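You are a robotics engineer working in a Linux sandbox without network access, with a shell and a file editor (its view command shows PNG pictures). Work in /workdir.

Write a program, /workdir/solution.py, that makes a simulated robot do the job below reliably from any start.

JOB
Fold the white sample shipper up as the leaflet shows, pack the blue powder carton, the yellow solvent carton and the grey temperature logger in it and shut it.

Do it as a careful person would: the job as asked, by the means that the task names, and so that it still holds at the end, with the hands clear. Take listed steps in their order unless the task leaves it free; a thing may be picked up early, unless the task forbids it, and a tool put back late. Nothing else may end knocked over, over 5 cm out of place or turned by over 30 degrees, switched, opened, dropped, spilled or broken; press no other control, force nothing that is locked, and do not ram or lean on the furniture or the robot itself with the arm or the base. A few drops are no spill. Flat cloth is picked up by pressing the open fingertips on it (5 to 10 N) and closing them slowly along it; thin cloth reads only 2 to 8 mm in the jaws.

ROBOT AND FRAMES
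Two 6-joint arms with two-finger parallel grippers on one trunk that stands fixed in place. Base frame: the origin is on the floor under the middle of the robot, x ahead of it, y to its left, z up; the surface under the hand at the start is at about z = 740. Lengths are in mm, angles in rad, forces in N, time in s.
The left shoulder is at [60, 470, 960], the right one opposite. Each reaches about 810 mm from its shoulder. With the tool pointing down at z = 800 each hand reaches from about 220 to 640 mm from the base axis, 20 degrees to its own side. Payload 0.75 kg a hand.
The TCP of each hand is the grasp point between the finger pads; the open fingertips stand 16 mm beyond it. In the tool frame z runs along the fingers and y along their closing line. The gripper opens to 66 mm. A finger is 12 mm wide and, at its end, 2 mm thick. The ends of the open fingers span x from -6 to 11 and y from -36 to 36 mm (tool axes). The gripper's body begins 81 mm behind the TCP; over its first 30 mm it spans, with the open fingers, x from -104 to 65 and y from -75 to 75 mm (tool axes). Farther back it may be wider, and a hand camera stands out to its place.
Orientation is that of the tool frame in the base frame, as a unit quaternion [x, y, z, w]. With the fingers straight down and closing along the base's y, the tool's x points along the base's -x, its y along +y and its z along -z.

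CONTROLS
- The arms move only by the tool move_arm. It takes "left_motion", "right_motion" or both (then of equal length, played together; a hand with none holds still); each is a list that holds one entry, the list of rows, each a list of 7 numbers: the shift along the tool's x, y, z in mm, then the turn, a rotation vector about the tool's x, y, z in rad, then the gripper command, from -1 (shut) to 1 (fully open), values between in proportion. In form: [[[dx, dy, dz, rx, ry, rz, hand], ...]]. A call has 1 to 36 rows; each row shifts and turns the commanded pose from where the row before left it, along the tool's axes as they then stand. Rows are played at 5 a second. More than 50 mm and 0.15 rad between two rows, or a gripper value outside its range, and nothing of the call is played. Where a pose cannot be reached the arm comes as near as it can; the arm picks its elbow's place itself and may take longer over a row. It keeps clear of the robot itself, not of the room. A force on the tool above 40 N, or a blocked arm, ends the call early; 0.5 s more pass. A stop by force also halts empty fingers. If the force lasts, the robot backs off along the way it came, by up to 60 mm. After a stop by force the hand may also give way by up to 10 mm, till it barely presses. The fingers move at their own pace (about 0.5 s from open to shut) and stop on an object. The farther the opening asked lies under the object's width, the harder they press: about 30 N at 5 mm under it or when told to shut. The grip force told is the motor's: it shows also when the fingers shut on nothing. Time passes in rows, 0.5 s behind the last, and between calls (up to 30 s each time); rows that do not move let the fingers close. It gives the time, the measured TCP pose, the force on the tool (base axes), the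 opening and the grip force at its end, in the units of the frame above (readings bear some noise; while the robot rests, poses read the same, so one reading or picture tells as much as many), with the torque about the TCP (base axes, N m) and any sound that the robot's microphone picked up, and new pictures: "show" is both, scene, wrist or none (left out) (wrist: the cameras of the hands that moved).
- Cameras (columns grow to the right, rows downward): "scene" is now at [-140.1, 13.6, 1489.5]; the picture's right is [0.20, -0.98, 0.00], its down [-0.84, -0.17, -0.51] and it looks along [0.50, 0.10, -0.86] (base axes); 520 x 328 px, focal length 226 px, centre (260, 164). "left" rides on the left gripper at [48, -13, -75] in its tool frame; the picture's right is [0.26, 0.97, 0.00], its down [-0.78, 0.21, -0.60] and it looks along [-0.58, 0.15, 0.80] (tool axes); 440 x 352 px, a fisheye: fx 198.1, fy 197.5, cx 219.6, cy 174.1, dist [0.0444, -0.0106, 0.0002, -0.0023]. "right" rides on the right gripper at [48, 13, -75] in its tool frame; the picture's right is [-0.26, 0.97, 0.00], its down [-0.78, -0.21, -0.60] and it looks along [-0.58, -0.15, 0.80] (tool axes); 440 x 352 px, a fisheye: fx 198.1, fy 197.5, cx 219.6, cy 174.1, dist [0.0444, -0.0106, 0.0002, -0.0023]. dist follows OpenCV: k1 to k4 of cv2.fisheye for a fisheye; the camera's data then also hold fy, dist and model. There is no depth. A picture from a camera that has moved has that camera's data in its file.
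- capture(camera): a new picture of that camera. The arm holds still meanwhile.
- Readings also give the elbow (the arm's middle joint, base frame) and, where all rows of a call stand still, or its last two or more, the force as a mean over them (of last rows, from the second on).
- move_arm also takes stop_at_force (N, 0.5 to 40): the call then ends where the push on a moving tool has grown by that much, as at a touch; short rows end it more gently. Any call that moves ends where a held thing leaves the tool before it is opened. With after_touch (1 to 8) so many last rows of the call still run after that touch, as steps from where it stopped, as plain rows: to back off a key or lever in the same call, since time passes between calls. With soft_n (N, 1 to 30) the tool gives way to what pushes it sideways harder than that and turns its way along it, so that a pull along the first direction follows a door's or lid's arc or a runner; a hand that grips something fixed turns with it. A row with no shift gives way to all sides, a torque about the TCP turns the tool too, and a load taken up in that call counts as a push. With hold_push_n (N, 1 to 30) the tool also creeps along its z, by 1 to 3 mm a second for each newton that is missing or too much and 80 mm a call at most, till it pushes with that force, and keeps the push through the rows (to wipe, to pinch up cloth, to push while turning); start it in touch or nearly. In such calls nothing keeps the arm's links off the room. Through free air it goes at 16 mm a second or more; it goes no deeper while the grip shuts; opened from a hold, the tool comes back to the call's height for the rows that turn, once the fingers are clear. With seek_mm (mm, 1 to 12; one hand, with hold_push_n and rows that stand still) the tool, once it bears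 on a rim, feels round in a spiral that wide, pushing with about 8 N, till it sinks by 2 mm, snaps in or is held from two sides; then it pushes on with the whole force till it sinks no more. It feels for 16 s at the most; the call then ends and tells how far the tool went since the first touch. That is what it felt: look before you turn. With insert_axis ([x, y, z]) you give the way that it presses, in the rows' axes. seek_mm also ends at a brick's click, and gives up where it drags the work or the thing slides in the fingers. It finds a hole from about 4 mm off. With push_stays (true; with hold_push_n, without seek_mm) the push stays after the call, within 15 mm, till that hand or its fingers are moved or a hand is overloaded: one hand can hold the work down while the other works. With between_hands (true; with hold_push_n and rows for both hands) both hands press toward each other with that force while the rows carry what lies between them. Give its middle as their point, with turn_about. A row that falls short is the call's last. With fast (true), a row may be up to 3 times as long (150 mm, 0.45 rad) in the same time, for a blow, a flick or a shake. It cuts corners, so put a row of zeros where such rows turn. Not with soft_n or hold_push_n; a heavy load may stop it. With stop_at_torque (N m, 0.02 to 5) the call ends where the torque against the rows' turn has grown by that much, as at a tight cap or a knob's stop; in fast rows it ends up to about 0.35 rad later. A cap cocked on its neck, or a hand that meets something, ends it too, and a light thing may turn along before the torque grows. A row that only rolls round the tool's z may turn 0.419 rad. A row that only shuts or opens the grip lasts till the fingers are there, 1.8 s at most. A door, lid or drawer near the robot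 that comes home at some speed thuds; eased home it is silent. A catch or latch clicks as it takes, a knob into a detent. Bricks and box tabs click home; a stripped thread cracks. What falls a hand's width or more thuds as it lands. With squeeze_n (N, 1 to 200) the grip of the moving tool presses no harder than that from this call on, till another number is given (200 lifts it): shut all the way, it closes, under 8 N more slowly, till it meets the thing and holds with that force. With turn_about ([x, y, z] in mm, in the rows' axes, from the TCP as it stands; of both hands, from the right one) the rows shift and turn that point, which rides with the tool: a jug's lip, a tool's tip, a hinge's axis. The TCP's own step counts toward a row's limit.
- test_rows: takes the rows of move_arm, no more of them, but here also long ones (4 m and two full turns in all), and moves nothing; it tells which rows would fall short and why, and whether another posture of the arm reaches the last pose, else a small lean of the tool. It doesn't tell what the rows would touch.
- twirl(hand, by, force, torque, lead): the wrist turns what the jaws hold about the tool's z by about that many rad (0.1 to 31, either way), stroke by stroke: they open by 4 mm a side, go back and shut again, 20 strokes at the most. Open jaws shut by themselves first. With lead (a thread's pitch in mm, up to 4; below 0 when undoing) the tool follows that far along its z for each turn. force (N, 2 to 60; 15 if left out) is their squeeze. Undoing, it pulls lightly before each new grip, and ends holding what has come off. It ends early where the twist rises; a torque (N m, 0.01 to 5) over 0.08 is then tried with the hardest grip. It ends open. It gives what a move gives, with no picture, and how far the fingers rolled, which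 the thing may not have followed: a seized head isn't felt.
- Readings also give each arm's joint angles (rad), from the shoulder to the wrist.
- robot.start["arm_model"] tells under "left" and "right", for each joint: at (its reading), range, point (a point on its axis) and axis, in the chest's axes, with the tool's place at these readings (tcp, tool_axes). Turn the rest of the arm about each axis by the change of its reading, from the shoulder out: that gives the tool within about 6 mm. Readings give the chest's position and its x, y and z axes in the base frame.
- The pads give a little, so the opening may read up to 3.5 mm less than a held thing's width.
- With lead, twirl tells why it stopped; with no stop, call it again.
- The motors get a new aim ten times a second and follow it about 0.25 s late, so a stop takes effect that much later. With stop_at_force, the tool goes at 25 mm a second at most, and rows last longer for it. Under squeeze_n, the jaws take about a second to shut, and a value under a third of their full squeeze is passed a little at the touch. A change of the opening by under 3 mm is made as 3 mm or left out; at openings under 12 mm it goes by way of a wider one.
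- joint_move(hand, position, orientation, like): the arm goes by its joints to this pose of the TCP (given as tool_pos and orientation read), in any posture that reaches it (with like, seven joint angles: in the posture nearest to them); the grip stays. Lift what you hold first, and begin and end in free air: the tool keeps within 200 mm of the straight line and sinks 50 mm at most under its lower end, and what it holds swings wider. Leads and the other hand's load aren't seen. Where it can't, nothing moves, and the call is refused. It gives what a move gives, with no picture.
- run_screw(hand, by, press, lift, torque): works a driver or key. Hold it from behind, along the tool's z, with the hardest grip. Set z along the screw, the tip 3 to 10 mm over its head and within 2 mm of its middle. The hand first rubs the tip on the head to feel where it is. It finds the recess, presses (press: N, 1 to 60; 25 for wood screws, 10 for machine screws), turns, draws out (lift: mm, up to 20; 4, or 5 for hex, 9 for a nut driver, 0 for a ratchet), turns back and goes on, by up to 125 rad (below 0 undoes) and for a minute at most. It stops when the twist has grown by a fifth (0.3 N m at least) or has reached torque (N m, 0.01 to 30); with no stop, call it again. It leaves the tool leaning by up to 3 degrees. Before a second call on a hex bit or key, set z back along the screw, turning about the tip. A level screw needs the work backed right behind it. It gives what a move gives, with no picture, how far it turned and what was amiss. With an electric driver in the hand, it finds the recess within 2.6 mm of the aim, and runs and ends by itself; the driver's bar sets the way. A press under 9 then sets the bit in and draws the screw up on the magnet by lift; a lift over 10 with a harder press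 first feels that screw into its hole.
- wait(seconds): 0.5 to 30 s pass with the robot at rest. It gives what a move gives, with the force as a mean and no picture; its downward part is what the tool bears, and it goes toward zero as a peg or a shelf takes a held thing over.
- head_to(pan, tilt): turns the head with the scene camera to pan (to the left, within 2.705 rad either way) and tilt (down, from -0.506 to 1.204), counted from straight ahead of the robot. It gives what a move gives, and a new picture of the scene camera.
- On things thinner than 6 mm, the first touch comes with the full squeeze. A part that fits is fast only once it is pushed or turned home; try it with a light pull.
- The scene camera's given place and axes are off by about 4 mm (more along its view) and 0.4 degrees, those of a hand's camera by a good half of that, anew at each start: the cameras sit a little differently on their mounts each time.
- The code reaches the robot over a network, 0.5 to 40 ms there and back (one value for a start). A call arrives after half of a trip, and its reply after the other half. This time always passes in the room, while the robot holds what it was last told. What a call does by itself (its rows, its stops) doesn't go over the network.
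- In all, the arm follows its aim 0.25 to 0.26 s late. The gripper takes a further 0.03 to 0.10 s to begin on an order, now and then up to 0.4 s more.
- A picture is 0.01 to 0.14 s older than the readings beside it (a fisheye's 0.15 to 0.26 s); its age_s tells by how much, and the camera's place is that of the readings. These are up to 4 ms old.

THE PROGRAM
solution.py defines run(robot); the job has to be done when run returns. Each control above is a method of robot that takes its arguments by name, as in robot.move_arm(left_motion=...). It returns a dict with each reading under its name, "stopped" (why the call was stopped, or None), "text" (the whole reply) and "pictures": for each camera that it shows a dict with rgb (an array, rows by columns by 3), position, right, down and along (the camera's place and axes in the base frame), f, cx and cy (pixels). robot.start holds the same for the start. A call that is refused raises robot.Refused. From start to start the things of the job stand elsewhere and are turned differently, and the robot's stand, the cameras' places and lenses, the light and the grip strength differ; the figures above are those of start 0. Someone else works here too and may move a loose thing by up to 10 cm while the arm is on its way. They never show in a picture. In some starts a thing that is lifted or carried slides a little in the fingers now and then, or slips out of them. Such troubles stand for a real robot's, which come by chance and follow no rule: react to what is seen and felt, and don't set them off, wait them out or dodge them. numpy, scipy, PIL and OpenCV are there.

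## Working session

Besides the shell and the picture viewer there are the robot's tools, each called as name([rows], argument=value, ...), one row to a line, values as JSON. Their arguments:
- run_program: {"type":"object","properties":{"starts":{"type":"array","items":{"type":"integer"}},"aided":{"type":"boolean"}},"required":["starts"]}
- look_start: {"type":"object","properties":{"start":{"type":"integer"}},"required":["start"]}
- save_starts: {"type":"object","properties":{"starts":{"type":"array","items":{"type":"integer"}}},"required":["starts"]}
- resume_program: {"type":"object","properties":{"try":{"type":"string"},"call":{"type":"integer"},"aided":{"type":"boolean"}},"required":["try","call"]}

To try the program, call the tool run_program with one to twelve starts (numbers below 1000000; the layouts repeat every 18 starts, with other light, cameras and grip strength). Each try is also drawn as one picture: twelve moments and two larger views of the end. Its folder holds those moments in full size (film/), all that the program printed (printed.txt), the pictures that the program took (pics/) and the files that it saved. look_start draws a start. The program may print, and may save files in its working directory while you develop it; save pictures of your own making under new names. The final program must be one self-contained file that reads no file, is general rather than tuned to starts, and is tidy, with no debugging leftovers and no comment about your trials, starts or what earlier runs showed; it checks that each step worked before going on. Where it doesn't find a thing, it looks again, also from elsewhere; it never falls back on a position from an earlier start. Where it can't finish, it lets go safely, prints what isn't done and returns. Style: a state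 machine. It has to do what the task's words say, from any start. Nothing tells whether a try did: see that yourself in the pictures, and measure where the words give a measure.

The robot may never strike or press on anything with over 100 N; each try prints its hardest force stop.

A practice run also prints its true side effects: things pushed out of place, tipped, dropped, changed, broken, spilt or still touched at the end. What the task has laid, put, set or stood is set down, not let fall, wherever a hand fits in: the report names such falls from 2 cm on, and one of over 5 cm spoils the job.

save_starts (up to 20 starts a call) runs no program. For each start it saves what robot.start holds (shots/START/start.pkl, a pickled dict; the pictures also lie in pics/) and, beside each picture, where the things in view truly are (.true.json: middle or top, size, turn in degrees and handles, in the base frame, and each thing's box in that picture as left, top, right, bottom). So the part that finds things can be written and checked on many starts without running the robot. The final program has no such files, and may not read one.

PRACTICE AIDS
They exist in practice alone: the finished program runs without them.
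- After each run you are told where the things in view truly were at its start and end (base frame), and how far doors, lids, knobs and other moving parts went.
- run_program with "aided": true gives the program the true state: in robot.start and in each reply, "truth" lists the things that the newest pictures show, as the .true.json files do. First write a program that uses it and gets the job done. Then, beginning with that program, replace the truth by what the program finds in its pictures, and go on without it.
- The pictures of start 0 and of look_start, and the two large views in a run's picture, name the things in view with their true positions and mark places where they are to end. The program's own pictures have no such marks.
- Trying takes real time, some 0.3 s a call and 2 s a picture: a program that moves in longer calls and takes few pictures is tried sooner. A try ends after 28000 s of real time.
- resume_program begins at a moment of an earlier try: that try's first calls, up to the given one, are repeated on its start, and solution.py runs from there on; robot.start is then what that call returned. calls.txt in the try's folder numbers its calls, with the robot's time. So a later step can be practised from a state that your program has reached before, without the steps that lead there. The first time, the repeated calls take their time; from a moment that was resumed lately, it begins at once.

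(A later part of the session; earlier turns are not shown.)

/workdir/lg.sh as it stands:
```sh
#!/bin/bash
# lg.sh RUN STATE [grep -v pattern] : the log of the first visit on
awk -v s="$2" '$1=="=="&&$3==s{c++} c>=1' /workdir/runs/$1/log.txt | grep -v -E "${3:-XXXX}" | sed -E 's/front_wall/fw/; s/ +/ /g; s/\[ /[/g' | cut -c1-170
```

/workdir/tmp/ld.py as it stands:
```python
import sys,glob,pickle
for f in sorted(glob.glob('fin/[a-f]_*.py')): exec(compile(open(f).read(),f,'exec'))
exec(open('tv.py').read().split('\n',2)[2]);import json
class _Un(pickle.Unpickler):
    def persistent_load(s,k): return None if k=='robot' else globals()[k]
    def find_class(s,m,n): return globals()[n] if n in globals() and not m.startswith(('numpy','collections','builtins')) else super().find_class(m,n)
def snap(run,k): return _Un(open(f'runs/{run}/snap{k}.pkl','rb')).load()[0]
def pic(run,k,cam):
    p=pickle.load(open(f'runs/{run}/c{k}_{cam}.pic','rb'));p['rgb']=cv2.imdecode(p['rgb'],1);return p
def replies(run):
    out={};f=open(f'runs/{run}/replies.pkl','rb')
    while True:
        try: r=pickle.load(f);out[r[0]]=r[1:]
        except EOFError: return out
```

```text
truly, at the start (base frame, mm): white sample shipper middle [472.0, 174.0, 741.0], turned 70.0 degrees; blue powder carton middle [359.0, -209.0, 755.0], turned 82.0 degrees; white sample shipper inside top [470.0, 175.0, 743.0], turned 70.0 degrees; yellow solvent carton middle [327.0, -8.0, 755.0], turned -170.0 degrees; grey temperature logger middle [524.0, -60.0, 749.0], turned -137.0 degrees; white sample shipper lid middle [325.0, 227.0, 741.0], turned to -0.0 degrees (shut 90.0, open 0.0); white sample shipper back wall middle [396.0, 201.0, 741.0], turned to -0.0 degrees (shut 90.0, open 0.0); white sample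 shipper right lid wing middle [355.0, 320.0, 741.0], turned to 0.0 degrees (shut 90.0, open 0.0); white sample shipper lid flap middle [258.0, 251.0, 741.0], turned to 0.0 degrees (shut 90.0, open 0.0); white sample shipper right back ear middle [433.0, 303.0, 741.0], turned to 0.0 degrees (shut 90.0, open 0.0); white sample shipper left lid wing middle [289.0, 136.0, 741.0], turned to 0.0 degrees (shut 90.0, open 0.0); white sample shipper left back ear middle [360.0, 100.0, 741.0], turned to 0.0 degrees (shut 90.0, open 0.0); white sample shipper right side middle [508.0, 276.0, 741.0], turned to 0.0 degrees (shut 90.0, open 0.0); white sample shipper left side middle [436.0, 72.0, 741.0], turned to 0.0 degrees (shut 90.0, open 0.0); white sample shipper front wall middle [548.0, 147.0, 741.0], turned to -0.0 degrees (shut 90.0, open 0.0); white sample shipper right front ear middle [586.0, 248.0, 741.0], turned to -0.0 degrees (shut 90.0, open 0.0)
truly, at the end (base frame, mm): white sample shipper inside top [386.0, -33.0, 743.0], turned 0.0 degrees; white sample shipper wall top middle [386.0, -91.0, 785.0], turned to 89.8 degrees (shut 90.0, open 0.0); white sample shipper front wall middle [386.0, -94.0, 763.0], turned to 89.3 degrees (shut 90.0, open 0.0); white sample shipper inner wall middle [386.0, -87.0, 763.0], turned to 89.2 degrees (shut 90.0, open 0.0); white sample shipper lid flap middle [386.0, -83.0, 764.0], turned to 84.9 degrees (shut 90.0, open 0.0)
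truly, parts that move: white sample shipper lid turns from 90 (shut) to 0 (open) degrees: -0 at the start, -2.7 to 94.6 on the way, 94.6 at the end; white sample shipper back wall turns from 90 (shut) to 0 (open) degrees: -0 at the start, -3 to 90.6 on the way, 87.2 at the end; white sample shipper right lid wing turns from 90 (shut) to 0 (open) degrees: 0 at the start, 0 to 150.5 on the way, 87.5 at the end; white sample shipper lid flap turns from 90 (shut) to 0 (open) degrees: 0 at the start, -16.1 to 109.1 on the way, 84.9 at the end; white sample shipper right back ear turns from 90 (shut) to 0 (open) degrees: 0 at the start, -27.9 to 151.6 on the way, 89.4 at the end; white sample shipper left lid wing turns from 90 (shut) to 0 (open) degrees: 0 at the start, 0 to 149.9 on the way, 87.8 at the end; white sample shipper left back ear turns from 90 (shut) to 0 (open) degrees: 0 at the start, -38.8 to 150.2 on the way, 89.3 at the end; white sample shipper right side turns from 90 (shut) to 0 (open) degrees: 0 at the start, 0 to 146.2 on the way, 89.5 at the end
40 SETBACK [('place', 1708), ('slide', 1701), ('stroke', 1681), ('play', 990)]
Setback while bringing the blank between the hands: a move ended early: stopped in row 3 (left hand): the force on the tool passed its limit at 40 N (the readings are from after the stop); the commanded pose is now the measured on
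201 front_wall.seat heard: click, click
242 SETBACK [('pack', 1924), ('put_in', 1905), ('run', 1527)]
Setback while packing the items: the blue carton is not between the fingers.
END t=876 real=671 at 386 -35 0 err -3 -2 -1 RW88(+1) FL85(-25) RBE89(-1) LID95(+0) LBE89(-1) BW87(-1) RS90(+3) LS90(+3) LW88(+2) LFE90(-8) RFE90(-3) FW89(+0) WT90(-6) IW89(+7)

start 112: the program ran to its end; ended at 825 s after 248 calls; force stops 0; side effects: none; picture: runs/061_start112/film.png
truly, at the start (base frame, mm): white sample shipper middle [317.0, 333.0, 741.0], turned -79.0 degrees; blue powder carton middle [449.0, 137.0, 755.0], turned -51.0 degrees; white sample shipper inside top [318.0, 333.0, 743.0], turned -79.0 degrees; yellow solvent carton middle [315.0, 126.0, 755.0], turned -42.0 degrees; grey temperature logger middle [314.0, -95.0, 749.0], turned 121.0 degrees; white sample shipper right front ear middle [256.0, 211.0, 741.0], turned to -0.0 degrees (shut 90.0, open 0.0); white sample shipper right side middle [337.0, 227.0, 741.0], turned to 0.0 degrees (shut 90.0, open 0.0); white sample shipper back wall middle [396.0, 348.0, 741.0], turned to -0.0 degrees (shut 90.0, open 0.0); white sample shipper left side middle [296.0, 439.0, 741.0], turned to 0.0 degrees (shut 90.0, open 0.0); white sample shipper left back ear middle [375.0, 454.0, 741.0], turned to 0.0 degrees (shut 90.0, open 0.0); white sample shipper lid middle [470.0, 362.0, 741.0], turned to -0.0 degrees (shut 90.0, open 0.0); white sample shipper front wall middle [237.0, 318.0, 741.0], turned to -0.0 degrees (shut 90.0, open 0.0); white sample shipper left lid wing middle [454.0, 459.0, 741.0], turned to 0.0 degrees (shut 90.0, open 0.0); white sample shipper left front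 ear middle [215.0, 423.0, 741.0], turned to -0.0 degrees (shut 90.0, open 0.0); white sample shipper right back ear middle [416.0, 242.0, 741.0], turned to 0.0 degrees (shut 90.0, open 0.0); white sample shipper wall top middle [213.0, 313.0, 741.0], turned to -0.0 degrees (shut 90.0, open 0.0)
truly, at the end (base frame, mm): white sample shipper inside top [377.0, -29.0, 743.0], turned -1.0 degrees; white sample shipper wall top middle [376.0, -86.0, 785.0], turned to 88.2 degrees (shut 90.0, open 0.0); white sample shipper front wall middle [376.0, -90.0, 763.0], turned to 89.3 degrees (shut 90.0, open 0.0); white sample shipper inner wall middle [376.0, -83.0, 764.0], turned to 90.9 degrees (shut 90.0, open 0.0); white sample shipper lid flap middle [376.0, -78.0, 767.0], turned to 86.1 degrees (shut 90.0, open 0.0)
truly, parts that move: white sample shipper right front ear turns from 90 (shut) to 0 (open) degrees: -0 at the start, -34 to 150.7 on the way, 89.6 at the end; white sample shipper right side turns from 90 (shut) to 0 (open) degrees: 0 at the start, 0 to 148 on the way, 89.1 at the end; white sample shipper back wall turns from 90 (shut) to 0 (open) degrees: -0 at the start, -2.3 to 90.6 on the way, 87.1 at the end; white sample shipper left side turns from 90 (shut) to 0 (open) degrees: 0 at the start, 0 to 147.1 on the way, 89.1 at the end; white sample shipper left back ear turns from 90 (shut) to 0 (open) degrees: 0 at the start, -29.9 to 150.4 on the way, 89.3 at the end; white sample shipper lid turns from 90 (shut) to 0 (open) degrees: -0 at the start, -0.5 to 93.3 on the way, 93.3 at the end; white sample shipper front wall turns from 90 (shut) to 0 (open) degrees: -0 at the start, -1.8 to 89.9 on the way, 89.3 at the end; white sample shipper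 left lid wing turns from 90 (shut) to 0 (open) degrees: 0 at the start, 0 to 150.5 on the way, 87.8 at the end
174 front_wall.seat heard: click, click
END t=825 real=650 at 377 -30 -1 err -1 -3 -0 LS89(+4) LFE90(-6) LBE89(-1) RFE90(-4) FW89(-1) BW87(-3) WT88(-8) RS89(+4) LW88(-0) IW91(+4) LID93(-1) FL86(-26) RBE89(-1) RW87(+1)

start 116: the program ran to its end; ended at 914 s after 299 calls; force stops 1, the hardest at 40 N; side effects: none; picture: runs/061_start116/film.png
truly, at the start (base frame, mm): white sample shipper middle [338.0, 344.0, 741.0], turned 42.0 degrees; blue powder carton middle [236.0, 134.0, 755.0], turned 11.0 degrees; white sample shipper inside top [337.0, 345.0, 743.0], turned 42.0 degrees; yellow solvent carton middle [296.0, -88.0, 755.0], turned 3.0 degrees; grey temperature logger middle [388.0, -77.0, 749.0], turned 83.0 degrees; white sample shipper front wall middle [391.0, 283.0, 741.0], turned to -0.0 degrees (shut 90.0, open 0.0); white sample shipper wall top middle [408.0, 265.0, 741.0], turned to -0.0 degrees (shut 90.0, open 0.0); white sample shipper inner wall middle [424.0, 247.0, 741.0], turned to 0.0 degrees (shut 90.0, open 0.0); white sample shipper left front ear middle [312.0, 210.0, 741.0], turned to -0.0 degrees (shut 90.0, open 0.0); white sample shipper right side middle [419.0, 416.0, 741.0], turned to 0.0 degrees (shut 90.0, open 0.0); white sample shipper right front ear middle [473.0, 354.0, 741.0], turned to -0.0 degrees (shut 90.0, open 0.0); white sample shipper back wall middle [284.0, 404.0, 741.0], turned to -0.0 degrees (shut 90.0, open 0.0); white sample shipper left side middle [257.0, 272.0, 741.0], turned to 0.0 degrees (shut 90.0, open 0.0); white sample shipper right back ear middle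 [365.0, 475.0, 741.0], turned to 0.0 degrees (shut 90.0, open 0.0); white sample shipper left back ear middle [204.0, 332.0, 741.0], turned to 0.0 degrees (shut 90.0, open 0.0); white sample shipper lid middle [234.0, 461.0, 741.0], turned to -0.0 degrees (shut 90.0, open 0.0)
truly, at the end (base frame, mm): white sample shipper inside top [383.0, -33.0, 743.0], turned 0.0 degrees; white sample shipper wall top middle [383.0, -90.0, 784.0], turned to 91.9 degrees (shut 90.0, open 0.0); white sample shipper front wall middle [383.0, -94.0, 763.0], turned to 89.3 degrees (shut 90.0, open 0.0); white sample shipper inner wall middle [383.0, -87.0, 763.0], turned to 87.1 degrees (shut 90.0, open 0.0); white sample shipper lid flap middle [383.0, -82.0, 765.0], turned to 85.5 degrees (shut 90.0, open 0.0)
truly, parts that move: white sample shipper front wall turns from 90 (shut) to 0 (open) degrees: -0 at the start, -1.4 to 90.1 on the way, 89.3 at the end; white sample shipper wall top turns from 90 (shut) to 0 (open) degrees: -0 at the start, -0.6 to 98.2 on the way, 91.9 at the end; white sample shipper inner wall turns from 90 (shut) to 0 (open) degrees: 0 at the start, 0 to 102.6 on the way, 87.1 at the end; white sample shipper left front ear turns from 90 (shut) to 0 (open) degrees: -0 at the start, -27.9 to 94.3 on the way, 89.6 at the end; white sample shipper right side turns from 90 (shut) to 0 (open) degrees: 0 at the start, 0 to 151.5 on the way, 90.4 at the end; white sample shipper right front ear turns from 90 (shut) to 0 (open) degrees: -0 at the start, -48.1 to 151.3 on the way, 89.6 at the end; white sample shipper back wall turns from 90 (shut) to 0 (open) degrees: -0 at the start, -3.3 to 90.6 on the way, 87.1 at the end; white sample shipper left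 side turns from 90 (shut) to 0 (open) degrees: 0 at the start, 0 to 146.3 on the way, 90.2 at the end
164 SETBACK [('front_ears', 1738), ('ears', 1731), ('fold', 1450), ('play', 990)]
Setback while folding the front ears in: a move ended early: stopped in row 25 (right hand): the force on the tool passed its limit at 40 N (the readings are from after the stop); the commanded pose is now the measured one.
225 front_wall.seat heard: click, click
END t=914 real=682 at 383 -34 0 err -1 2 0 BW87(-2) LID94(+2) RW88(-1) RBE89(-1) FL86(-27) RS90(+0) LW88(+0) LBE89(-2) LS90(+2) LFE90(-7) FW89(-1) RFE90(-8) WT92(-10) IW87(+10)

start 119: the program ran to its end; ended at 982 s after 324 calls; force stops 0; side effects: shipper is still touched; shipper roll is still touched; shipper inner is still touched; picture: runs/061_start119/film.png
truly, at the start (base frame, mm): white sample shipper middle [456.0, 329.0, 741.0], turned -158.0 degrees; blue powder carton middle [469.0, -49.0, 755.0], turned -103.0 degrees; white sample shipper inside top [457.0, 327.0, 743.0], turned -158.0 degrees; yellow solvent carton middle [369.0, 71.0, 755.0], turned 96.0 degrees; grey temperature logger middle [268.0, -38.0, 749.0], turned 99.0 degrees; white sample shipper front wall middle [426.0, 404.0, 741.0], turned to -0.0 degrees (shut 90.0, open 0.0); white sample shipper wall top middle [416.0, 427.0, 741.0], turned to -0.0 degrees (shut 90.0, open 0.0); white sample shipper right front ear middle [325.0, 365.0, 741.0], turned to -0.0 degrees (shut 90.0, open 0.0); white sample shipper right side middle [356.0, 288.0, 741.0], turned to 0.0 degrees (shut 90.0, open 0.0); white sample shipper inner wall middle [407.0, 449.0, 741.0], turned to 0.0 degrees (shut 90.0, open 0.0);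 white sample shipper right lid wing middle [426.0, 145.0, 741.0], turned to 0.0 degrees (shut 90.0, open 0.0); white sample shipper back wall middle [487.0, 254.0, 741.0], turned to -0.0 degrees (shut 90.0, open 0.0); white sample shipper right back ear middle [387.0, 214.0, 741.0], turned to 0.0 degrees (shut 90.0, open 0.0); white sample shipper left front ear middle [525.0, 446.0, 741.0], turned to -0.0 degrees (shut 90.0, open 0.0); white sample shipper left side middle [556.0, 370.0, 741.0], turned to 0.0 degrees (shut 90.0, open 0.0); white sample shipper left back ear middle [586.0, 295.0, 741.0], turned to 0.0 degrees (shut 90.0, open 0.0)
truly, at the end (base frame, mm): white sample shipper middle [374.0, 43.0, 741.0], turned 0.0 degrees; blue powder carton middle [305.0, -247.0, 755.0], turned -1.0 degrees; white sample shipper inside top [374.0, 45.0, 743.0], turned 0.0 degrees; yellow solvent carton middle [483.0, -245.0, 755.0], turned 179.0 degrees; grey temperature logger middle [393.0, -247.0, 749.0], turned 179.0 degrees; white sample shipper back wall middle [374.0, 124.0, 742.0], turned to 1.0 degrees (shut 90.0, open 0.0); white sample shipper wall top middle [375.0, -18.0, 788.0], turned to -20.1 degrees (shut 90.0, open 0.0); white sample shipper front wall middle [375.0, -16.0, 763.0], turned to 89.1 degrees (shut 90.0, open 0.0); white sample shipper right front ear middle [435.0, -13.0, 765.0], turned to 89.5 degrees (shut 90.0, open 0.0); white sample shipper inner wall middle [375.0, -13.0, 811.0], turned to 38.0 degrees (shut 90.0, open 0.0); white sample shipper left back ear middle [311.0, 100.0, 764.0], turned to 86.9 degrees (shut 90.0, open 0.0); white sample shipper right back ear middle [438.0, 100.0, 764.0], turned to 86.9 degrees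 (shut 90.0, open 0.0); white sample shipper right side middle [462.0, 43.0, 763.0], turned to 86.2 degrees (shut 90.0, open 0.0); white sample shipper left front ear middle [314.0, -13.0, 764.0], turned to 89.5 degrees (shut 90.0, open 0.0); white sample shipper left side middle [287.0, 43.0, 763.0], turned to 87.0 degrees (shut 90.0, open 0.0); white sample shipper lid middle [374.0, 199.0, 743.0], turned to -0.4 degrees (shut 90.0, open 0.0)
truly, parts that move: white sample shipper front wall turns from 90 (shut) to 0 (open) degrees: -0 at the start, -1.5 to 90.6 on the way, 89.1 at the end; white sample shipper wall top turns from 90 (shut) to 0 (open) degrees: -0 at the start, -24.2 to 97.7 on the way, -20.1 at the end; white sample shipper right front ear turns from 90 (shut) to 0 (open) degrees: -0 at the start, -28.1 to 149.8 on the way, 89.5 at the end; white sample shipper right side turns from 90 (shut) to 0 (open) degrees: 0 at the start, 0 to 146.6 on the way, 86.2 at the end; white sample shipper inner wall turns from 90 (shut) to 0 (open) degrees: 0 at the start, 0 to 134.6 on the way, 38 at the end; white sample shipper right lid wing turns from 90 (shut) to 0 (open) degrees: 0 at the start, 0 to 1 on the way, 0.8 at the end; white sample shipper back wall turns from 90 (shut) to 0 (open) degrees: -0 at the start, -2.3 to 4.8 on the way, 1 at the end; white sample shipper right back ear turns from 90 (shut) to 0 (open) degrees: 0 at the start, -28.1 to 151.4 on the way, 86.9 at the end
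185 SETBACK [('front_wall', 1784), ('seat', 1397), ('squeeze', 1393)]
Setback while raising the front wall: the inner wall is not folded against the front wall.
209 SETBACK [('front_wall', 1784), ('seat', 1397), ('squeeze', 1393)]
Setback while raising the front wall: the inner wall is not folded against the front wall.
231 SETBACK [('front_wall', 1783), ('roll', 1377), ('play', 990)]
Setback while raising the front wall: a move ended early: stopped in row 1 (right hand): the held thing left the tool; the commanded pose is now the measured one.
255 SETBACK [('front_wall', 1784), ('seat', 1397), ('squeeze', 1393)]
Setback while raising the front wall: the inner wall is not folded against the front wall.
279 SETBACK [('front_wall', 1784), ('seat', 1397), ('squeeze', 1393)]
Setback while raising the front wall: the inner wall is not folded against the front wall.
300 SETBACK [('front_wall', 1783), ('roll', 1376), ('play', 990)]
Setback while raising the front wall: a move ended early: stopped in row 15 (right hand): the held thing left the tool; the commanded pose is now the measured one.
324 SETBACK [('front_wall', 1784), ('seat', 1397), ('squeeze', 1393)]
END t=982 real=788 at 374 43 0 err 2 -0 0 RFE90(-2) IW38(+14) WT-20(+50) FW89(-42) RS86(+1) RBE87(+0) LFE90(-1) LS87(-1) LBE87(+0)

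start 121: the program ran to its end; ended at 891 s after 275 calls; force stops 0; side effects: none; picture: runs/061_start121/film.png
truly, at the start (base frame, mm): white sample shipper middle [561.0, 251.0, 741.0], turned 0.0 degrees; blue powder carton middle [521.0, -51.0, 755.0], turned 76.0 degrees; white sample shipper inside top [561.0, 252.0, 743.0], turned 0.0 degrees; yellow solvent carton middle [375.0, 154.0, 755.0], turned -8.0 degrees; grey temperature logger middle [401.0, -35.0, 749.0], turned -91.0 degrees; white sample shipper left back ear middle [453.0, 331.0, 741.0], turned to 0.0 degrees (shut 90.0, open 0.0); white sample shipper left side middle [452.0, 251.0, 741.0], turned to 0.0 degrees (shut 90.0, open 0.0); white sample shipper left lid wing middle [464.0, 410.0, 741.0], turned to 0.0 degrees (shut 90.0, open 0.0); white sample shipper left front ear middle [452.0, 169.0, 741.0], turned to -0.0 degrees (shut 90.0, open 0.0); white sample shipper back wall middle [561.0, 331.0, 741.0], turned to -0.0 degrees (shut 90.0, open 0.0); white sample shipper lid middle [562.0, 407.0, 741.0], turned to -0.0 degrees (shut 90.0, open 0.0); white sample shipper front wall middle [560.0, 170.0, 741.0], turned to -0.0 degrees (shut 90.0, open 0.0); white sample shipper lid flap middle [562.0, 478.0, 741.0], turned to 0.0 degrees (shut 90.0, open 0.0); white sample shipper wall top middle [560.0, 145.0, 741.0], turned to -0.0 degrees (shut 90.0, open 0.0); white sample shipper inner wall middle [560.0, 120.0, 741.0], turned to 0.0 degrees (shut 90.0, open 0.0); white sample shipper right back ear middle [669.0, 330.0, 741.0], turned to 0.0 degrees (shut 90.0, open 0.0)
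truly, at the end (base frame, mm): white sample shipper inside top [381.0, -34.0, 743.0], turned 0.0 degrees; white sample shipper wall top middle [381.0, -91.0, 785.0], turned to 90.5 degrees (shut 90.0, open 0.0); white sample shipper front wall middle [381.0, -95.0, 763.0], turned to 89.3 degrees (shut 90.0, open 0.0); white sample shipper inner wall middle [381.0, -88.0, 763.0], turned to 88.5 degrees (shut 90.0, open 0.0); white sample shipper lid flap middle [381.0, -83.0, 764.0], turned to 84.8 degrees (shut 90.0, open 0.0)
truly, parts that move: white sample shipper left back ear turns from 90 (shut) to 0 (open) degrees: 0 at the start, -40.3 to 150.1 on the way, 89.3 at the end; white sample shipper left side turns from 90 (shut) to 0 (open) degrees: 0 at the start, 0 to 149.5 on the way, 89.7 at the end; white sample shipper left lid wing turns from 90 (shut) to 0 (open) degrees: 0 at the start, 0 to 150 on the way, 87.9 at the end; white sample shipper left front ear turns from 90 (shut) to 0 (open) degrees: -0 at the start, -40.3 to 150.4 on the way, 89.5 at the end; white sample shipper back wall turns from 90 (shut) to 0 (open) degrees: -0 at the start, -2.2 to 90.6 on the way, 87.2 at the end; white sample shipper lid turns from 90 (shut) to 0 (open) degrees: -0 at the start, -3.5 to 94.8 on the way, 94.8 at the end; white sample shipper front wall turns from 90 (shut) to 0 (open) degrees: -0 at the start, -3.2 to 90.6 on the way, 89.3 at the end; white sample shipper lid flap turns from 90 (shut) to 0 (open) degrees: 0 at the start, -15.7 to 115.8 on the way, 84.8 at the end
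32 SETBACK [('clear', 1647), ('run', 1524), ('approach', 1515)]
Setback while moving the items out of the way: the yellow carton is not where it was.
203 lock.press_rim heard: click, click
END t=891 real=722 at 381 -35 0 err 3 1 0 LW88(+2) LBE89(-0) LS90(+3) FL85(-27) LID95(+1) BW87(-2) LFE90(-8) IW88(+8) WT90(-8) FW89(+0) RW88(+1) RBE89(-0) RS90(+3) RFE90(-3)

start 123: the program ran to its end; ended at 808 s after 252 calls; force stops 0; side effects: none; picture: runs/061_start123/film.png
truly, at the start (base frame, mm): white sample shipper middle [254.0, 307.0, 741.0], turned 24.0 degrees; blue powder carton middle [462.0, -83.0, 755.0], turned 167.0 degrees; white sample shipper inside top [253.0, 309.0, 743.0], turned 24.0 degrees; yellow solvent carton middle [442.0, 12.0, 755.0], turned -86.0 degrees; grey temperature logger middle [286.0, -24.0, 749.0], turned -121.0 degrees; white sample shipper right back ear middle [319.0, 425.0, 741.0], turned to 0.0 degrees (shut 90.0, open 0.0); white sample shipper right side middle [353.0, 352.0, 741.0], turned to 0.0 degrees (shut 90.0, open 0.0); white sample shipper right lid wing middle [277.0, 492.0, 741.0], turned to 0.0 degrees (shut 90.0, open 0.0); white sample shipper right front ear middle [387.0, 276.0, 741.0], turned to -0.0 degrees (shut 90.0, open 0.0); white sample shipper back wall middle [221.0, 381.0, 741.0], turned to -0.0 degrees (shut 90.0, open 0.0); white sample shipper lid middle [189.0, 449.0, 741.0], turned to -0.0 degrees (shut 90.0, open 0.0); white sample shipper front wall middle [288.0, 233.0, 741.0], turned to -0.0 degrees (shut 90.0, open 0.0); white sample shipper lid flap middle [160.0, 514.0, 741.0], turned to 0.0 degrees (shut 90.0, open 0.0); white sample shipper wall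 top middle [298.0, 211.0, 741.0], turned to -0.0 degrees (shut 90.0, open 0.0); shipper leaflet middle [692.0, 375.0, 873.0], turned -84.0 degrees; white sample shipper inner wall middle [308.0, 189.0, 741.0], turned to -0.0 degrees (shut 90.0, open 0.0)
truly, at the end (base frame, mm): white sample shipper inside top [379.0, -32.0, 743.0], turned -2.0 degrees; shipper leaflet middle [692.0, 375.0, 873.0], turned -84.0 degrees; white sample shipper wall top middle [378.0, -90.0, 785.0], turned to 90.0 degrees (shut 90.0, open 0.0); white sample shipper front wall middle [377.0, -93.0, 763.0], turned to 89.3 degrees (shut 90.0, open 0.0); white sample shipper inner wall middle [378.0, -86.0, 763.0], turned to 89.1 degrees (shut 90.0, open 0.0)
truly, parts that move: white sample shipper right back ear turns from 90 (shut) to 0 (open) degrees: 0 at the start, -53.7 to 151.3 on the way, 89.3 at the end; white sample shipper right side turns from 90 (shut) to 0 (open) degrees: 0 at the start, 0 to 153.1 on the way, 89.9 at the end; white sample shipper right lid wing turns from 90 (shut) to 0 (open) degrees: 0 at the start, -0.1 to 151.2 on the way, 88.1 at the end; white sample shipper right front ear turns from 90 (shut) to 0 (open) degrees: -0 at the start, -53.8 to 151.3 on the way, 89.6 at the end; white sample shipper back wall turns from 90 (shut) to 0 (open) degrees: -0 at the start, -3 to 90.6 on the way, 87.2 at the end; white sample shipper lid turns from 90 (shut) to 0 (open) degrees: -0 at the start, -1 to 95.2 on the way, 95.2 at the end; white sample shipper front wall turns from 90 (shut) to 0 (open) degrees: -0 at the start, -1.8 to 90.4 on the way, 89.3 at the end; white sample shipper lid flap turns from 90 (shut) to 0 (open) degrees: 0 at the start,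 -14.3 to 103.1 on the way, 84.2 at the end
178 front_wall.seat heard: click, click
END t=808 real=640 at 379 -34 -2 err 0 7 1 RBE89(-1) RW88(+1) BW87(-1) LID95(+0) RS90(+2) FL84(-26) RFE90(-2) FW89(-1) LS90(+3) WT90(-7) IW89(+7) LFE90(-8) LBE89(-1) LW88(+1)
```

```bash
cd /workdir; for s in 107 108 109 119 112; do echo "--- $s"; ./lg.sh 061_start$s FRONT_WALL | head -24; done; cat tmp/roll.py tmp/rp.py
```

```text
--- 107
== 151 FRONT_WALL t=476 real=424
152 rock.hold_down 314-0 at 375 32 0 err 4 2 -0 
154 rock.take 200-0 at 376 34 0 err 4 1 -0 
160 fw.rock 216-0 215-0 215-0 at 376 27 -1 err 4 2 0 FW19(+1)
161 fw.hold_down 278-0 at 376 27 -1 err 3 2 0 
163 roll.stand_up_flat 252-0 at 377 25 -1 err 5 3 0 
176 inspect.find_box 384-0 at 377 28 -1 err 2 1 1 RS90(-0) FW51(+36) WT53(+29) IW59(+38)
176 fw.inspect 427-0 421-0 466-0 426-0 at 377 28 -1 err 2 1 0 WT53(-6) IW59(+5)
176 fw.inspect 466-0 at 377 28 -1 err 2 1 0 WT53(-6) IW59(+5)
== 176 FRONT_WALL t=559 real=470
177 fw.hold_down 268-0 at 377 28 -1 err 3 1 0 WT53(-6) IW59(+5)
179 roll.stand_up_bent 237-0 at 377 26 -1 err 5 1 0 WT53(-7) IW59(+5)
194 inspect.find_box 377-0 at 377 28 -1 err 2 2 0 FW51(+38) WT9(+74) IW44(+55)
194 fw.inspect 375-0 451-1 433-0 434-0 at 377 28 -1 err 2 2 0 WT9(+12) IW44(-17)
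194 fw.inspect 446-1 at 377 28 -1 err 2 2 0 WT9(+12) IW44(-17)
== 194 FRONT_WALL t=620 real=499
195 fw.hold_down 238-0 at 377 28 -1 err 3 1 0 WT9(+12) IW44(-16)
197 roll.stand_up_bent 164-0 at 378 27 -1 err 4 2 0 WT9(+13) IW44(-16)
207 SETBACK [('fw', 1784), ('seat', 1397), ('squeeze', 1393)]
Setback while raising the front wall: the inner wall is not folded against the front wall.
213 recover.find_box 157-0 at 370 47 -1 err 2 1 -0 WT-1(+22) IW52(-23)
218 inspect.find_box 457-1 at 370 47 -1 err 2 1 -0 WT-1(+21) IW52(-24)
218 recover.inspect 459-1 458-1 460-1 450-0 at 370 47 -1 err 2 1 -0 WT-1(+21) IW52(-23)
218 recover.inspect 459-1 458-1 458-1 461-1 at 370 47 -1 err 2 1 -0 WT-1(+20) IW52(-23)
--- 108
== 160 FRONT_WALL t=499 real=473
161 rock.hold_down 329-0 at 377 24 -1 err -2 8 0 
163 rock.take 216-0 at 377 24 -1 err -0 6 0 
169 fw.rock 207-1 208-1 212-1 at 379 18 -1 err -1 7 0 FW20(+0)
170 fw.hold_down 270-0 at 379 18 -1 err -3 8 0 
172 roll.stand_up_flat 256-0 at 380 17 -1 err -3 6 0 
182 SETBACK [('fw', 1784), ('seat', 1397), ('squeeze', 1393)]
Setback while raising the front wall: the inner wall is not folded against the front wall.
188 recover.find_box 140-54 at 371 36 -1 err -2 8 0 IW48(-47) WT54(-53) FW50(-30)
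193 inspect.find_box 357-106 at 371 36 -1 err -2 8 0 IW48(-47) WT54(-53) FW50(-30)
193 recover.inspect 358-106 481-0 425-0 482-0 at 371 36 -1 err -2 8 0 IW48(+13) WT54(-10)
193 recover.inspect 450-0 450-0 451-0 451-0 at 371 36 -1 err -2 8 0 IW48(+11) WT54(-10)
193 recover.inspect 450-0 at 371 36 -1 err -2 8 0 IW48(+10) WT54(-9)
== 193 FRONT_WALL t=590 real=523
194 fw.hold_down 275-0 at 371 36 -1 err -3 8 0 IW48(+10) WT54(-10)
196 roll.stand_up_bent 235-0 at 372 34 -1 err -2 9 0 IW48(+10) WT54(-9)
206 SETBACK [('fw', 1784), ('seat', 1397), ('squeeze', 1393)]
Setback while raising the front wall: the inner wall is not folded against the front wall.
212 recover.find_box 159-5 at 363 54 -1 err -3 6 0 IW43(+15) WT5(+39)
217 inspect.find_box 432-11 at 363 54 -1 err -2 8 0 IW43(+15) WT5(+39)
217 recover.inspect 442-10 496-1 461-0 495-1 at 363 54 -1 err -2 8 0 IW43(-17) WT5(+13)
217 recover.inspect 491-1 492-1 491-1 492-1 at 363 54 -1 err -2 8 0 IW43(-17) WT5(+13)
217 recover.inspect 492-1 at 363 54 -1 err -2 8 0 IW43(-18) WT5(+13)
== 217 FRONT_WALL t=659 real=557
--- 109
== 156 FRONT_WALL t=499 real=407
157 rock.hold_down 319-0 at 375 38 1 err 1 -4 -0 
159 rock.take 210-0 at 376 39 1 err 1 -4 -0 
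165 fw.rock 217-0 216-0 215-0 at 376 30 1 err 1 -3 -1 FW18(+0)
166 fw.hold_down 283-0 at 376 30 1 err 1 -3 -1 
168 roll.stand_up_flat 258-0 at 378 28 1 err 1 -4 -0 
170 SETBACK [('fw', 1783), ('roll', 1377), ('play', 990)]
Setback while raising the front wall: a move ended early: stopped in row 1 (right hand): the held thing left the tool; the commanded pose is now the measured one.
176 recover.find_box 144-54 at 378 28 1 err 2 -3 -1 RS89(-2) FW50(-32) WT54(-54) IW24(-23)
181 inspect.find_box 379-92 at 378 28 1 err 0 -4 -1 FW50(-32) WT54(-54) IW24(-23)
181 recover.inspect 377-91 458-0 458-1 454-2 at 378 28 1 err 1 -4 -1 WT54(+5) IW24(+81)
181 recover.inspect 416-0 415-0 416-0 420-0 at 378 28 1 err 1 -4 -1 IW24(+80)
181 recover.inspect 414-0 at 378 28 1 err 1 -4 -1 IW24(+79)
== 181 FRONT_WALL t=579 real=450
182 fw.hold_down 234-0 at 378 28 1 err 1 -3 -1 IW24(+78)
184 roll.stand_up_bent 212-0 at 379 27 1 err 1 -2 -1 IW24(+78)
199 inspect.find_box 388-0 at 379 30 1 err 0 -4 -0 FW52(+43) WT54(+29) IW63(+35)
199 fw.inspect 387-0 431-0 459-0 460-0 at 379 30 1 err 0 -4 -0 WT54(-5) IW63(+7)
199 fw.inspect 459-0 at 379 30 1 err 0 -4 -0 WT54(-5) IW63(+6)
== 199 FRONT_WALL t=639 real=481
200 fw.hold_down 291-0 at 379 30 1 err 1 -4 -0 WT54(-5) IW63(+6)
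202 roll.stand_up_bent 249-0 at 381 27 1 err 0 -3 -0 WT54(-5) IW63(+5)
212 SETBACK [('fw', 1784), ('seat', 1397), ('squeeze', 1393)]
Setback while raising the front wall: the inner wall is not folded against the front wall.
--- 119
== 147 FRONT_WALL t=466 real=452
148 rock.hold_down 325-0 at 372 35 1 err 3 -2 0 
150 rock.take 196-0 at 373 36 1 err 4 0 0 
156 fw.rock 214-0 215-0 212-0 at 374 32 1 err 4 -0 -0 FW21(+1)
157 fw.hold_down 281-0 at 374 32 1 err 4 -2 -0 
159 roll.stand_up_flat 246-0 at 375 30 1 err 2 -3 -0 
172 inspect.find_box 397-0 at 374 31 0 err 4 -0 0 IW58(+41) WT54(+29) FW51(+35)
172 fw.inspect 431-0 433-0 433-0 472-0 at 374 31 0 err 4 -0 0 IW58(+7) WT54(-7)
172 fw.inspect 469-0 at 374 31 0 err 4 -0 0 IW58(+7) WT54(-7)
== 172 FRONT_WALL t=550 real=499
173 fw.hold_down 274-0 at 374 31 0 err 4 -0 0 IW58(+6) WT54(-7)
175 roll.stand_up_bent 229-0 at 376 29 0 err 3 -2 0 IW58(+6) WT54(-7)
185 SETBACK [('fw', 1784), ('seat', 1397), ('squeeze', 1393)]
Setback while raising the front wall: the inner wall is not folded against the front wall.
191 recover.find_box 175-5 at 367 47 0 err 3 -3 -0 IW47(+17) WT-0(+47)
196 inspect.find_box 421-11 at 367 47 0 err 4 -1 -0 IW47(+19) WT-0(+48)
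196 recover.inspect 424-10 557-1 474-0 555-0 at 367 47 0 err 5 -1 -0 IW47(-24) WT-0(+23)
196 recover.inspect 551-0 551-0 553-0 554-0 at 367 47 0 err 5 -1 -0 IW47(-26) WT-0(+24)
196 recover.inspect 551-0 at 367 47 0 err 5 -1 -0 IW47(-26) WT-0(+25)
== 196 FRONT_WALL t=617 real=534
197 fw.hold_down 319-0 at 367 47 0 err 4 -2 -0 IW47(-26) WT-0(+25)
199 roll.stand_up_bent 253-0 at 369 44 0 err 3 -2 -0 IW47(-26) WT-0(+25)
209 SETBACK [('fw', 1784), ('seat', 1397), ('squeeze', 1393)]
Setback while raising the front wall: the inner wall is not folded against the front wall.
--- 112
== 158 FRONT_WALL t=511 real=445
159 rock.hold_down 302-0 at 376 34 0 err 1 -2 -1 
161 rock.take 192-0 at 377 35 0 err 1 -3 -1 
167 fw.rock 212-0 215-0 214-0 at 377 29 0 err 1 -2 -1 FW20(+1)
168 fw.hold_down 267-0 at 377 29 0 err 0 -2 -1 
170 roll.stand_up_flat 239-0 at 378 27 -1 err 2 -3 -0 
174 fw.seat heard: click, click
== 178 FRONT_WALL t=575 real=482
== 178 LOCK t=575 real=482
== 178 LID t=575 real=482
179 lid.move_tray 209-0 at 378 29 -1 err 0 -2 -0 RFE90(-3) FW89(-2) WT81(+1) IW98(-1)
181 lid.move_tray 150-0 at 385 12 33 err -0 -2 -1 
191 lid.fold 247-0 251-0 218-29 at 386 12 33 err 0 -2 -1 BW40(+0) RW87(+0)
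== 191 TUCKS t=625 real=510
193 tucks.move_tray 123-0 at 385 20 -39 err 0 -2 -0 
194 tucks.take 177-0 at 384 20 -39 err 0 -3 -1 LFE90(-4)
199 tucks.fold 174-0 184-18 164-36 at 383 20 -39 z743 tilt1 err 1 -3 -1 LFE90(-4) LW88(-0) FL-5(+5)
== 199 TUCKS t=659 real=533
200 tucks.take 180-0 at 383 20 -39 z743 tilt1 err 1 -3 -1 LFE90(-5) FL-5(+5)
205 tucks.fold 230-1 232-1 180-36 at 383 20 -39 z744 tilt0 err 1 -2 -1 LFE90(-5) IW99(-5) FL58(-0)
== 205 TUCKS t=684 real=557
207 tucks.move_tray 148-0 at 383 -25 0 err -0 -3 0 LFE90(-5) IW99(-5)
209 tucks.press_rim 214-0 at 383 -25 0 err -0 -2 -1 LFE90(-5)
== 212 PACK t=704 real=573
import sys
exec(open('tmp/ld.py').read())
import glob,os
SH={'wall top':'WT','front wall':'FW','inner wall':'IW','left side':'L','right side':'R'}
for run in sorted(sum((glob.glob('runs/'+p) for p in sys.argv[1:]),[])):
    run=run[5:];R=replies(run);ks=sorted(int(os.path.basename(f)[4:-4]) for f in glob.glob(f'runs/{run}/snap*.pkl'))
    A={};out=[]
    for k,(n,w,kw,r,tr) in R.items():
        for t in tr or []:
            if t['name']=='white sample shipper': P=t
            if 'now' in t and t['name'][21:] in SH: A[SH[t['name'][21:]]]=round(t['now'])
        if w.split('.')[-1] in('front_wall','roll','seat','press_rim') and 'right_motion' in kw and A.get('IW',0)>20 and 'lid' not in w and 'tucks' not in w:
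            arm=snap(run,max(x for x in ks if x<k)).right
            tip=on_table(*P['centre'][:2],P['yaw']).inverse()@(arm.pose_at(np.delete(r['right_joint angles'],2)/RAD)@TIP)
            out.append(f"y{tip[1]:.0f} z{tip[2]:.0f}/{P['centre'][2]-741:.0f} w{r['right_width']:.0f} F{A['FW']} T{A['WT']} {A['L']}{A['R']}"+'!'*r['text'].count('click'))
    print(run[4:],' | '.join(out[:int(os.environ.get('N',5))]))
import sys
exec(open('tmp/ld.py').read())
np.set_printoptions(precision=0,suppress=True,linewidth=200)
run,a,b=sys.argv[1],int(sys.argv[2]),int(sys.argv[3])
R=replies(run);job=snap(run,a)
SH={'back wall':'BW','wall top':'WT','front wall':'FW','inner wall':'IW','left side':'LS','right side':'RS','left front ear':'LFE','right front ear':'RFE'} if len(sys.argv)>4 else {'back wall':'BW','lid':'LID','lid flap':'FL','wall top':'WT','front wall':'FW','left lid wing':'LW','right lid wing':'RW'}
for k in range(a+1,b+1):
    name,w,kw,r,tr=R[k]
    s=''
    for t in tr or []:
        if t['name']=='white sample shipper': s+=f" at {np.array(t['centre'])} {t['yaw']:.0f} tilt{t['tilt']}"
        if 'now' in t and t['name'][21:] in SH: s+=f" {SH[t['name'][21:]]}{t['now']:.0f}"
    o=''
    for arm in job.rig.arms:
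        if arm.side+'_motion' in kw:
            q=np.delete(r[arm.side+'_joint angles'],2)/RAD
            o+=f" {arm.side[0]}{len(kw[arm.side+'_motion'][0])} {job.box.pose.inverse()@(arm.pose_at(q)@TIP)} F{np.array(r[arm.side+'_contact_force'])} w{r[arm.side+'_width']}"
    print(k,w,o,*sorted(s.split(' at ')[-1].split()) if 0 else (s,))
```

```bash
cd /workdir && N=4 python3 tmp/roll.py '053_*' '061_*' '05[45]_*' 2>&1 | cut -c1-220; for a in "107 151 168" "108 160 182" "109 156 170" "119 147 164" "112 158 175"; do set -- $a; echo "--- $1"; python3 tmp/rp.py 061_start$1 $2 $3 f | grep -E "roll|seat|squeeze" | cut -c1-200 | head -8; done
```

```text
start10 y-54 z3/0 w9 F90 T80 8990!! | y-53 z3/0 w9 F90 T80 8990
start12 y-52 z3/0 w9 F90 T81 8989!! | y-52 z3/0 w9 F90 T81 8989
start16 y-49 z90/0 w0 F90 T70 9090 | y-50 z48/0 w0 F90 T70 9090 | y-51 z90/1 w0 F90 T70 9090 | y-51 z48/0 w0 F90 T71 9090
start20 y-56 z3/0 w9 F90 T81 9090!! | y-57 z2/0 w9 F90 T81 9090
start23 y-54 z3/0 w9 F90 T81 9089!! | y-52 z3/0 w9 F90 T81 9089
start24 y-54 z3/0 w9 F90 T81 8989!! | y-55 z3/0 w9 F90 T81 8989
start25 y-56 z3/0 w9 F90 T80 8989!! | y-56 z3/0 w9 F90 T80 8989
start27 y-57 z3/0 w9 F90 T79 9090 | y-57 z3/0 w9 F90 T79 9090 | y-54 z88/0 w0 F89 T79 9090 | y-53 z47/1 w0 F89 T87 9090!!
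start32 y-58 z4/0 w9 F90 T81 8990!! | y-57 z4/0 w9 F90 T81 8990
start17 y-43 z27/0 w42 F89 T98 9092 | y-50 z11/0 w38 F90 T98 9092 | y-50 z11/0 w38 F90 T98 9092 | y-49 z11/0 w31 F89 T97 9092
start16 y-50 z90/0 w0 F90 T70 9090 | y-50 z48/0 w0 F90 T71 9090 | y-52 z9/1 w9 F90 T80 9090!! | y-53 z3/1 w9 F90 T81 9090
start106 
start107 y-44 z12/0 w38 F90 T98 9090 | y-43 z13/0 w31 F90 T97 9090 | y-52 z3/0 w14 F89 T71 9090 | y-52 z3/0 w14 F89 T71 9090
start108 y-42 z14/0 w38 F90 T98 9090 | y-39 z18/1 w30 F88 T97 9090 | y-45 z10/0 w40 F69 T39 8989 | y-44 z11/0 w38 F72 T24 8988
start109 y-51 z11/0 w38 F90 T98 9090 | y-49 z14/1 w31 F89 T97 9090 | y-51 z7/0 w38 F88 T97 9090 | y-50 z6/1 w32 F88 T97 9090
start111 y-50 z10/0 w38 F89 T98 9090 | y-47 z14/0 w30 F88 T96 9090 | y-57 z2/0 w9 F90 T83 9089!! | y-57 z4/0 w9 F90 T83 9089
start112 y-51 z12/0 w38 F88 T98 9090 | y-48 z15/1 w31 F88 T97 9090 | y-58 z3/0 w9 F90 T82 8989!! | y-58 z3/0 w9 F90 T82 8989
start116 y-45 z11/0 w38 F90 T98 9191 | y-44 z11/1 w31 F90 T97 9191 | y-54 z3/0 w9 F90 T80 9090!! | y-54 z3/0 w9 F90 T80 9090
start119 y-51 z9/0 w38 F88 T98 9090 | y-46 z14/0 w30 F89 T97 9090 | y-54 z6/0 w14 F89 T72 9090 | y-54 z4/0 w14 F89 T72 9090
start121 y-43 z8/0 w38 F88 T97 9090 | y-42 z9/2 w31 F88 T97 9090 | y-53 z3/0 w9 F90 T80 9090 | y-53 z3/0 w9 F90 T80 9090
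start123 y-40 z9/0 w38 F90 T97 9090 | y-37 z10/2 w31 F88 T97 9090 | y-48 z8/0 w8 F90 T80 9090!! | y-48 z8/0 w8 F90 T80 9090
--- 107
163 front_wall.roll.stand_up_flat  r6 [  23. -186.   70.] F[10.  8. -5.] w0.0  at [377.  25. 741.] -1 tilt0 BW0 IW0 LS87 WT1 RS87 LFE87 FW19
164 front_wall.roll  r35 [ 30. -55.  12.] F[-10. -12.   7.] w38.2  at [377.  25. 741.] -1 tilt0 BW1 RFE90 IW47 FW90 WT98 RS90 LFE90 LS90
165 front_wall.roll  r1 [ 29. -54.  13.] F[4. 7. 0.] w31.1  at [377.  25. 741.] -1 tilt0 BW1 RFE90 IW48 FW90 WT97 RS90 LFE90 LS90
166 front_wall.seat.squeeze  r9 [ 30. -61.  17.] F[ 0.  1. -4.] w12.9  at [378.  25. 743.] 0 tilt1 BW2 RFE90 IW99 FW89 WT73 RS90 LFE90 LS90
167 front_wall.seat  r23 [ 28. -62.   3.] F[ 8. 12. 19.] w13.7  at [378.  25. 741.] 0 tilt0 BW1 RFE90 FW89 IW103 WT71 RS90 LFE90 LS90
168 front_wall.seat  r4 [ 28. -63.   3.] F[-4. -3.  4.] w13.7  at [378.  25. 741.] -1 tilt0 BW1 RFE90 FW89 IW103 WT71 RS90 LFE90 LS90
--- 108
172 front_wall.roll.stand_up_flat  r6 [  23. -188.   71.] F[11.  7. -5.] w0.0  at [380.  17. 741.] -1 tilt0 BW0 IW0 LS88 WT1 RS88 LFE88 FW20
173 front_wall.roll  r35 [ 26. -59.  14.] F[ -9. -11.   6.] w38.4  at [380.  17. 741.] -1 tilt0 BW1 IW48 FW90 WT98 RFE90 RS90 LFE90 LS90
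174 front_wall.roll  r1 [ 25. -57.  18.] F[-4. -5. -5.] w29.7  at [380.  17. 742.] -1 tilt0 BW1 IW46 WT97 FW88 RFE90 RS90 LFE90 LS90
175 front_wall.seat.squeeze  r9 [ 25. -61.  22.] F[14. 21. -5.] w16.8  at [380.  17. 743.] -1 tilt1 BW2 WT87 IW75 FW88 RFE90 RS90 LFE90 LS90
176 front_wall.seat.squeeze  r3 [ 25. -63.  22.] F[12. 20. -4.] w22.3  at [380.  17. 741.] -1 tilt0 BW1 WT85 IW72 FW88 RFE90 RS90 LFE90 LS90
177 front_wall.seat.squeeze  r5 [ 25. -63.  23.] F[ 9. 14.  0.] w15.0  at [380.  17. 742.] -1 tilt1 BW1 WT84 IW81 FW88 RFE90 RS90 LFE90 LS90
178 front_wall.seat.squeeze  r3 [ 24. -63.  23.] F[ 1.  4. -3.] w20.5  at [380.  17. 741.] -1 tilt0 BW0 WT82 IW76 FW88 RFE89 RS90 LFE89 LS90
179 front_wall.seat.squeeze  r5 [ 25. -63.  24.] F[5. 8. 0.] w13.6  at [380.  17. 742.] -1 tilt0 BW0 WT79 IW88 FW89 RFE90 RS88 LFE90 LS89
--- 109
168 front_wall.roll.stand_up_flat  r6 [  24. -190.   70.] F[12.  6. -4.] w0.0  at [378.  28. 741.] 1 tilt0 BW0 IW0 LS88 WT1 RS86 LFE88 FW18
169 front_wall.roll  r36 [ 28. -59.  11.] F[-12. -15.   6.] w38.5  at [378.  28. 741.] 1 tilt0 BW1 IW46 FW90 RFE90 WT98 RS90 LFE90 LS90
170 front_wall.roll  r1 [ 26. -58.  14.] F[ -9. -13.   0.] w30.8  at [378.  27. 742.] 1 tilt0 BW1 IW49 FW89 WT97 RFE90 RS90 LFE90 LS90
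--- 119
159 front_wall.roll.stand_up_flat  r6 [  22. -184.   68.] F[ 9.  7. -5.] w0.0  at [375.  30. 741.] 1 tilt0 BW0 IW1 LS88 WT1 RS87 LFE88 FW20
160 front_wall.roll  r35 [ 23. -57.   9.] F[ -8. -10.   6.] w38.2  at [375.  29. 741.] 1 tilt0 BW0 IW54 FW88 WT98 RFE90 RS90 LFE90 LS90
161 front_wall.roll  r1 [ 22. -52.  14.] F[ 4.  6. -5.] w29.5  at [375.  29. 741.] 1 tilt0 IW50 BW0 FW89 WT97 RFE90 RS90 LFE90 LS90
162 front_wall.seat.squeeze  r9 [ 22. -59.  18.] F[10. 16. -3.] w12.8  at [376.  30. 743.] 1 tilt1 IW98 FW89 BW2 WT73 RFE90 LFE90 RS90 LS90
163 front_wall.seat  r23 [ 20. -60.   6.] F[-1.  3. 18.] w14.5  at [376.  29. 741.] 1 tilt0 IW100 FW89 BW1 WT72 RFE90 LFE90 RS90 LS90
164 front_wall.seat  r4 [ 18. -60.   4.] F[-4.  0.  5.] w14.2  at [375.  29. 741.] 1 tilt0 IW100 FW89 BW1 WT72 RFE90 LFE90 RS90 LS90
--- 112
170 front_wall.roll.stand_up_flat  r6 [  21. -188.   69.] F[10.  6. -5.] w0.0  at [378.  27. 741.] -1 tilt0 BW0 IW0 LS87 WT1 RS87 LFE87 FW20
171 front_wall.roll  r35 [ 28. -59.  12.] F[ -8. -11.   7.] w38.2  at [378.  26. 741.] -1 tilt0 BW0 IW48 RFE90 FW88 WT98 RS90 LFE90 LS90
172 front_wall.roll  r1 [ 27. -56.  15.] F[12. 14. -5.] w31.0  at [378.  26. 742.] -1 tilt0 BW1 IW48 RFE90 FW88 WT97 RS90 LFE90 LS90
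173 front_wall.seat.squeeze  r9 [ 28. -66.  16.] F[13. 15. -6.] w8.4  at [379.  27. 741.] 0 tilt0 BW2 IW105 FW90 RFE90 WT76 RS89 LFE90 LS89
174 front_wall.seat  r23 [ 24. -67.   3.] F[ 5.  7. 19.] w9.1  at [379.  26. 741.] -1 tilt0 BW1 FW90 IW99 RFE90 WT82 RS89 LFE90 LS89
175 front_wall.seat  r4 [ 24. -67.   3.] F[-7. -5.  4.] w8.9  at [379.  26. 741.] -1 tilt0 BW1 FW90 IW99 RFE90 WT82 RS89 LFE90 LS89
```

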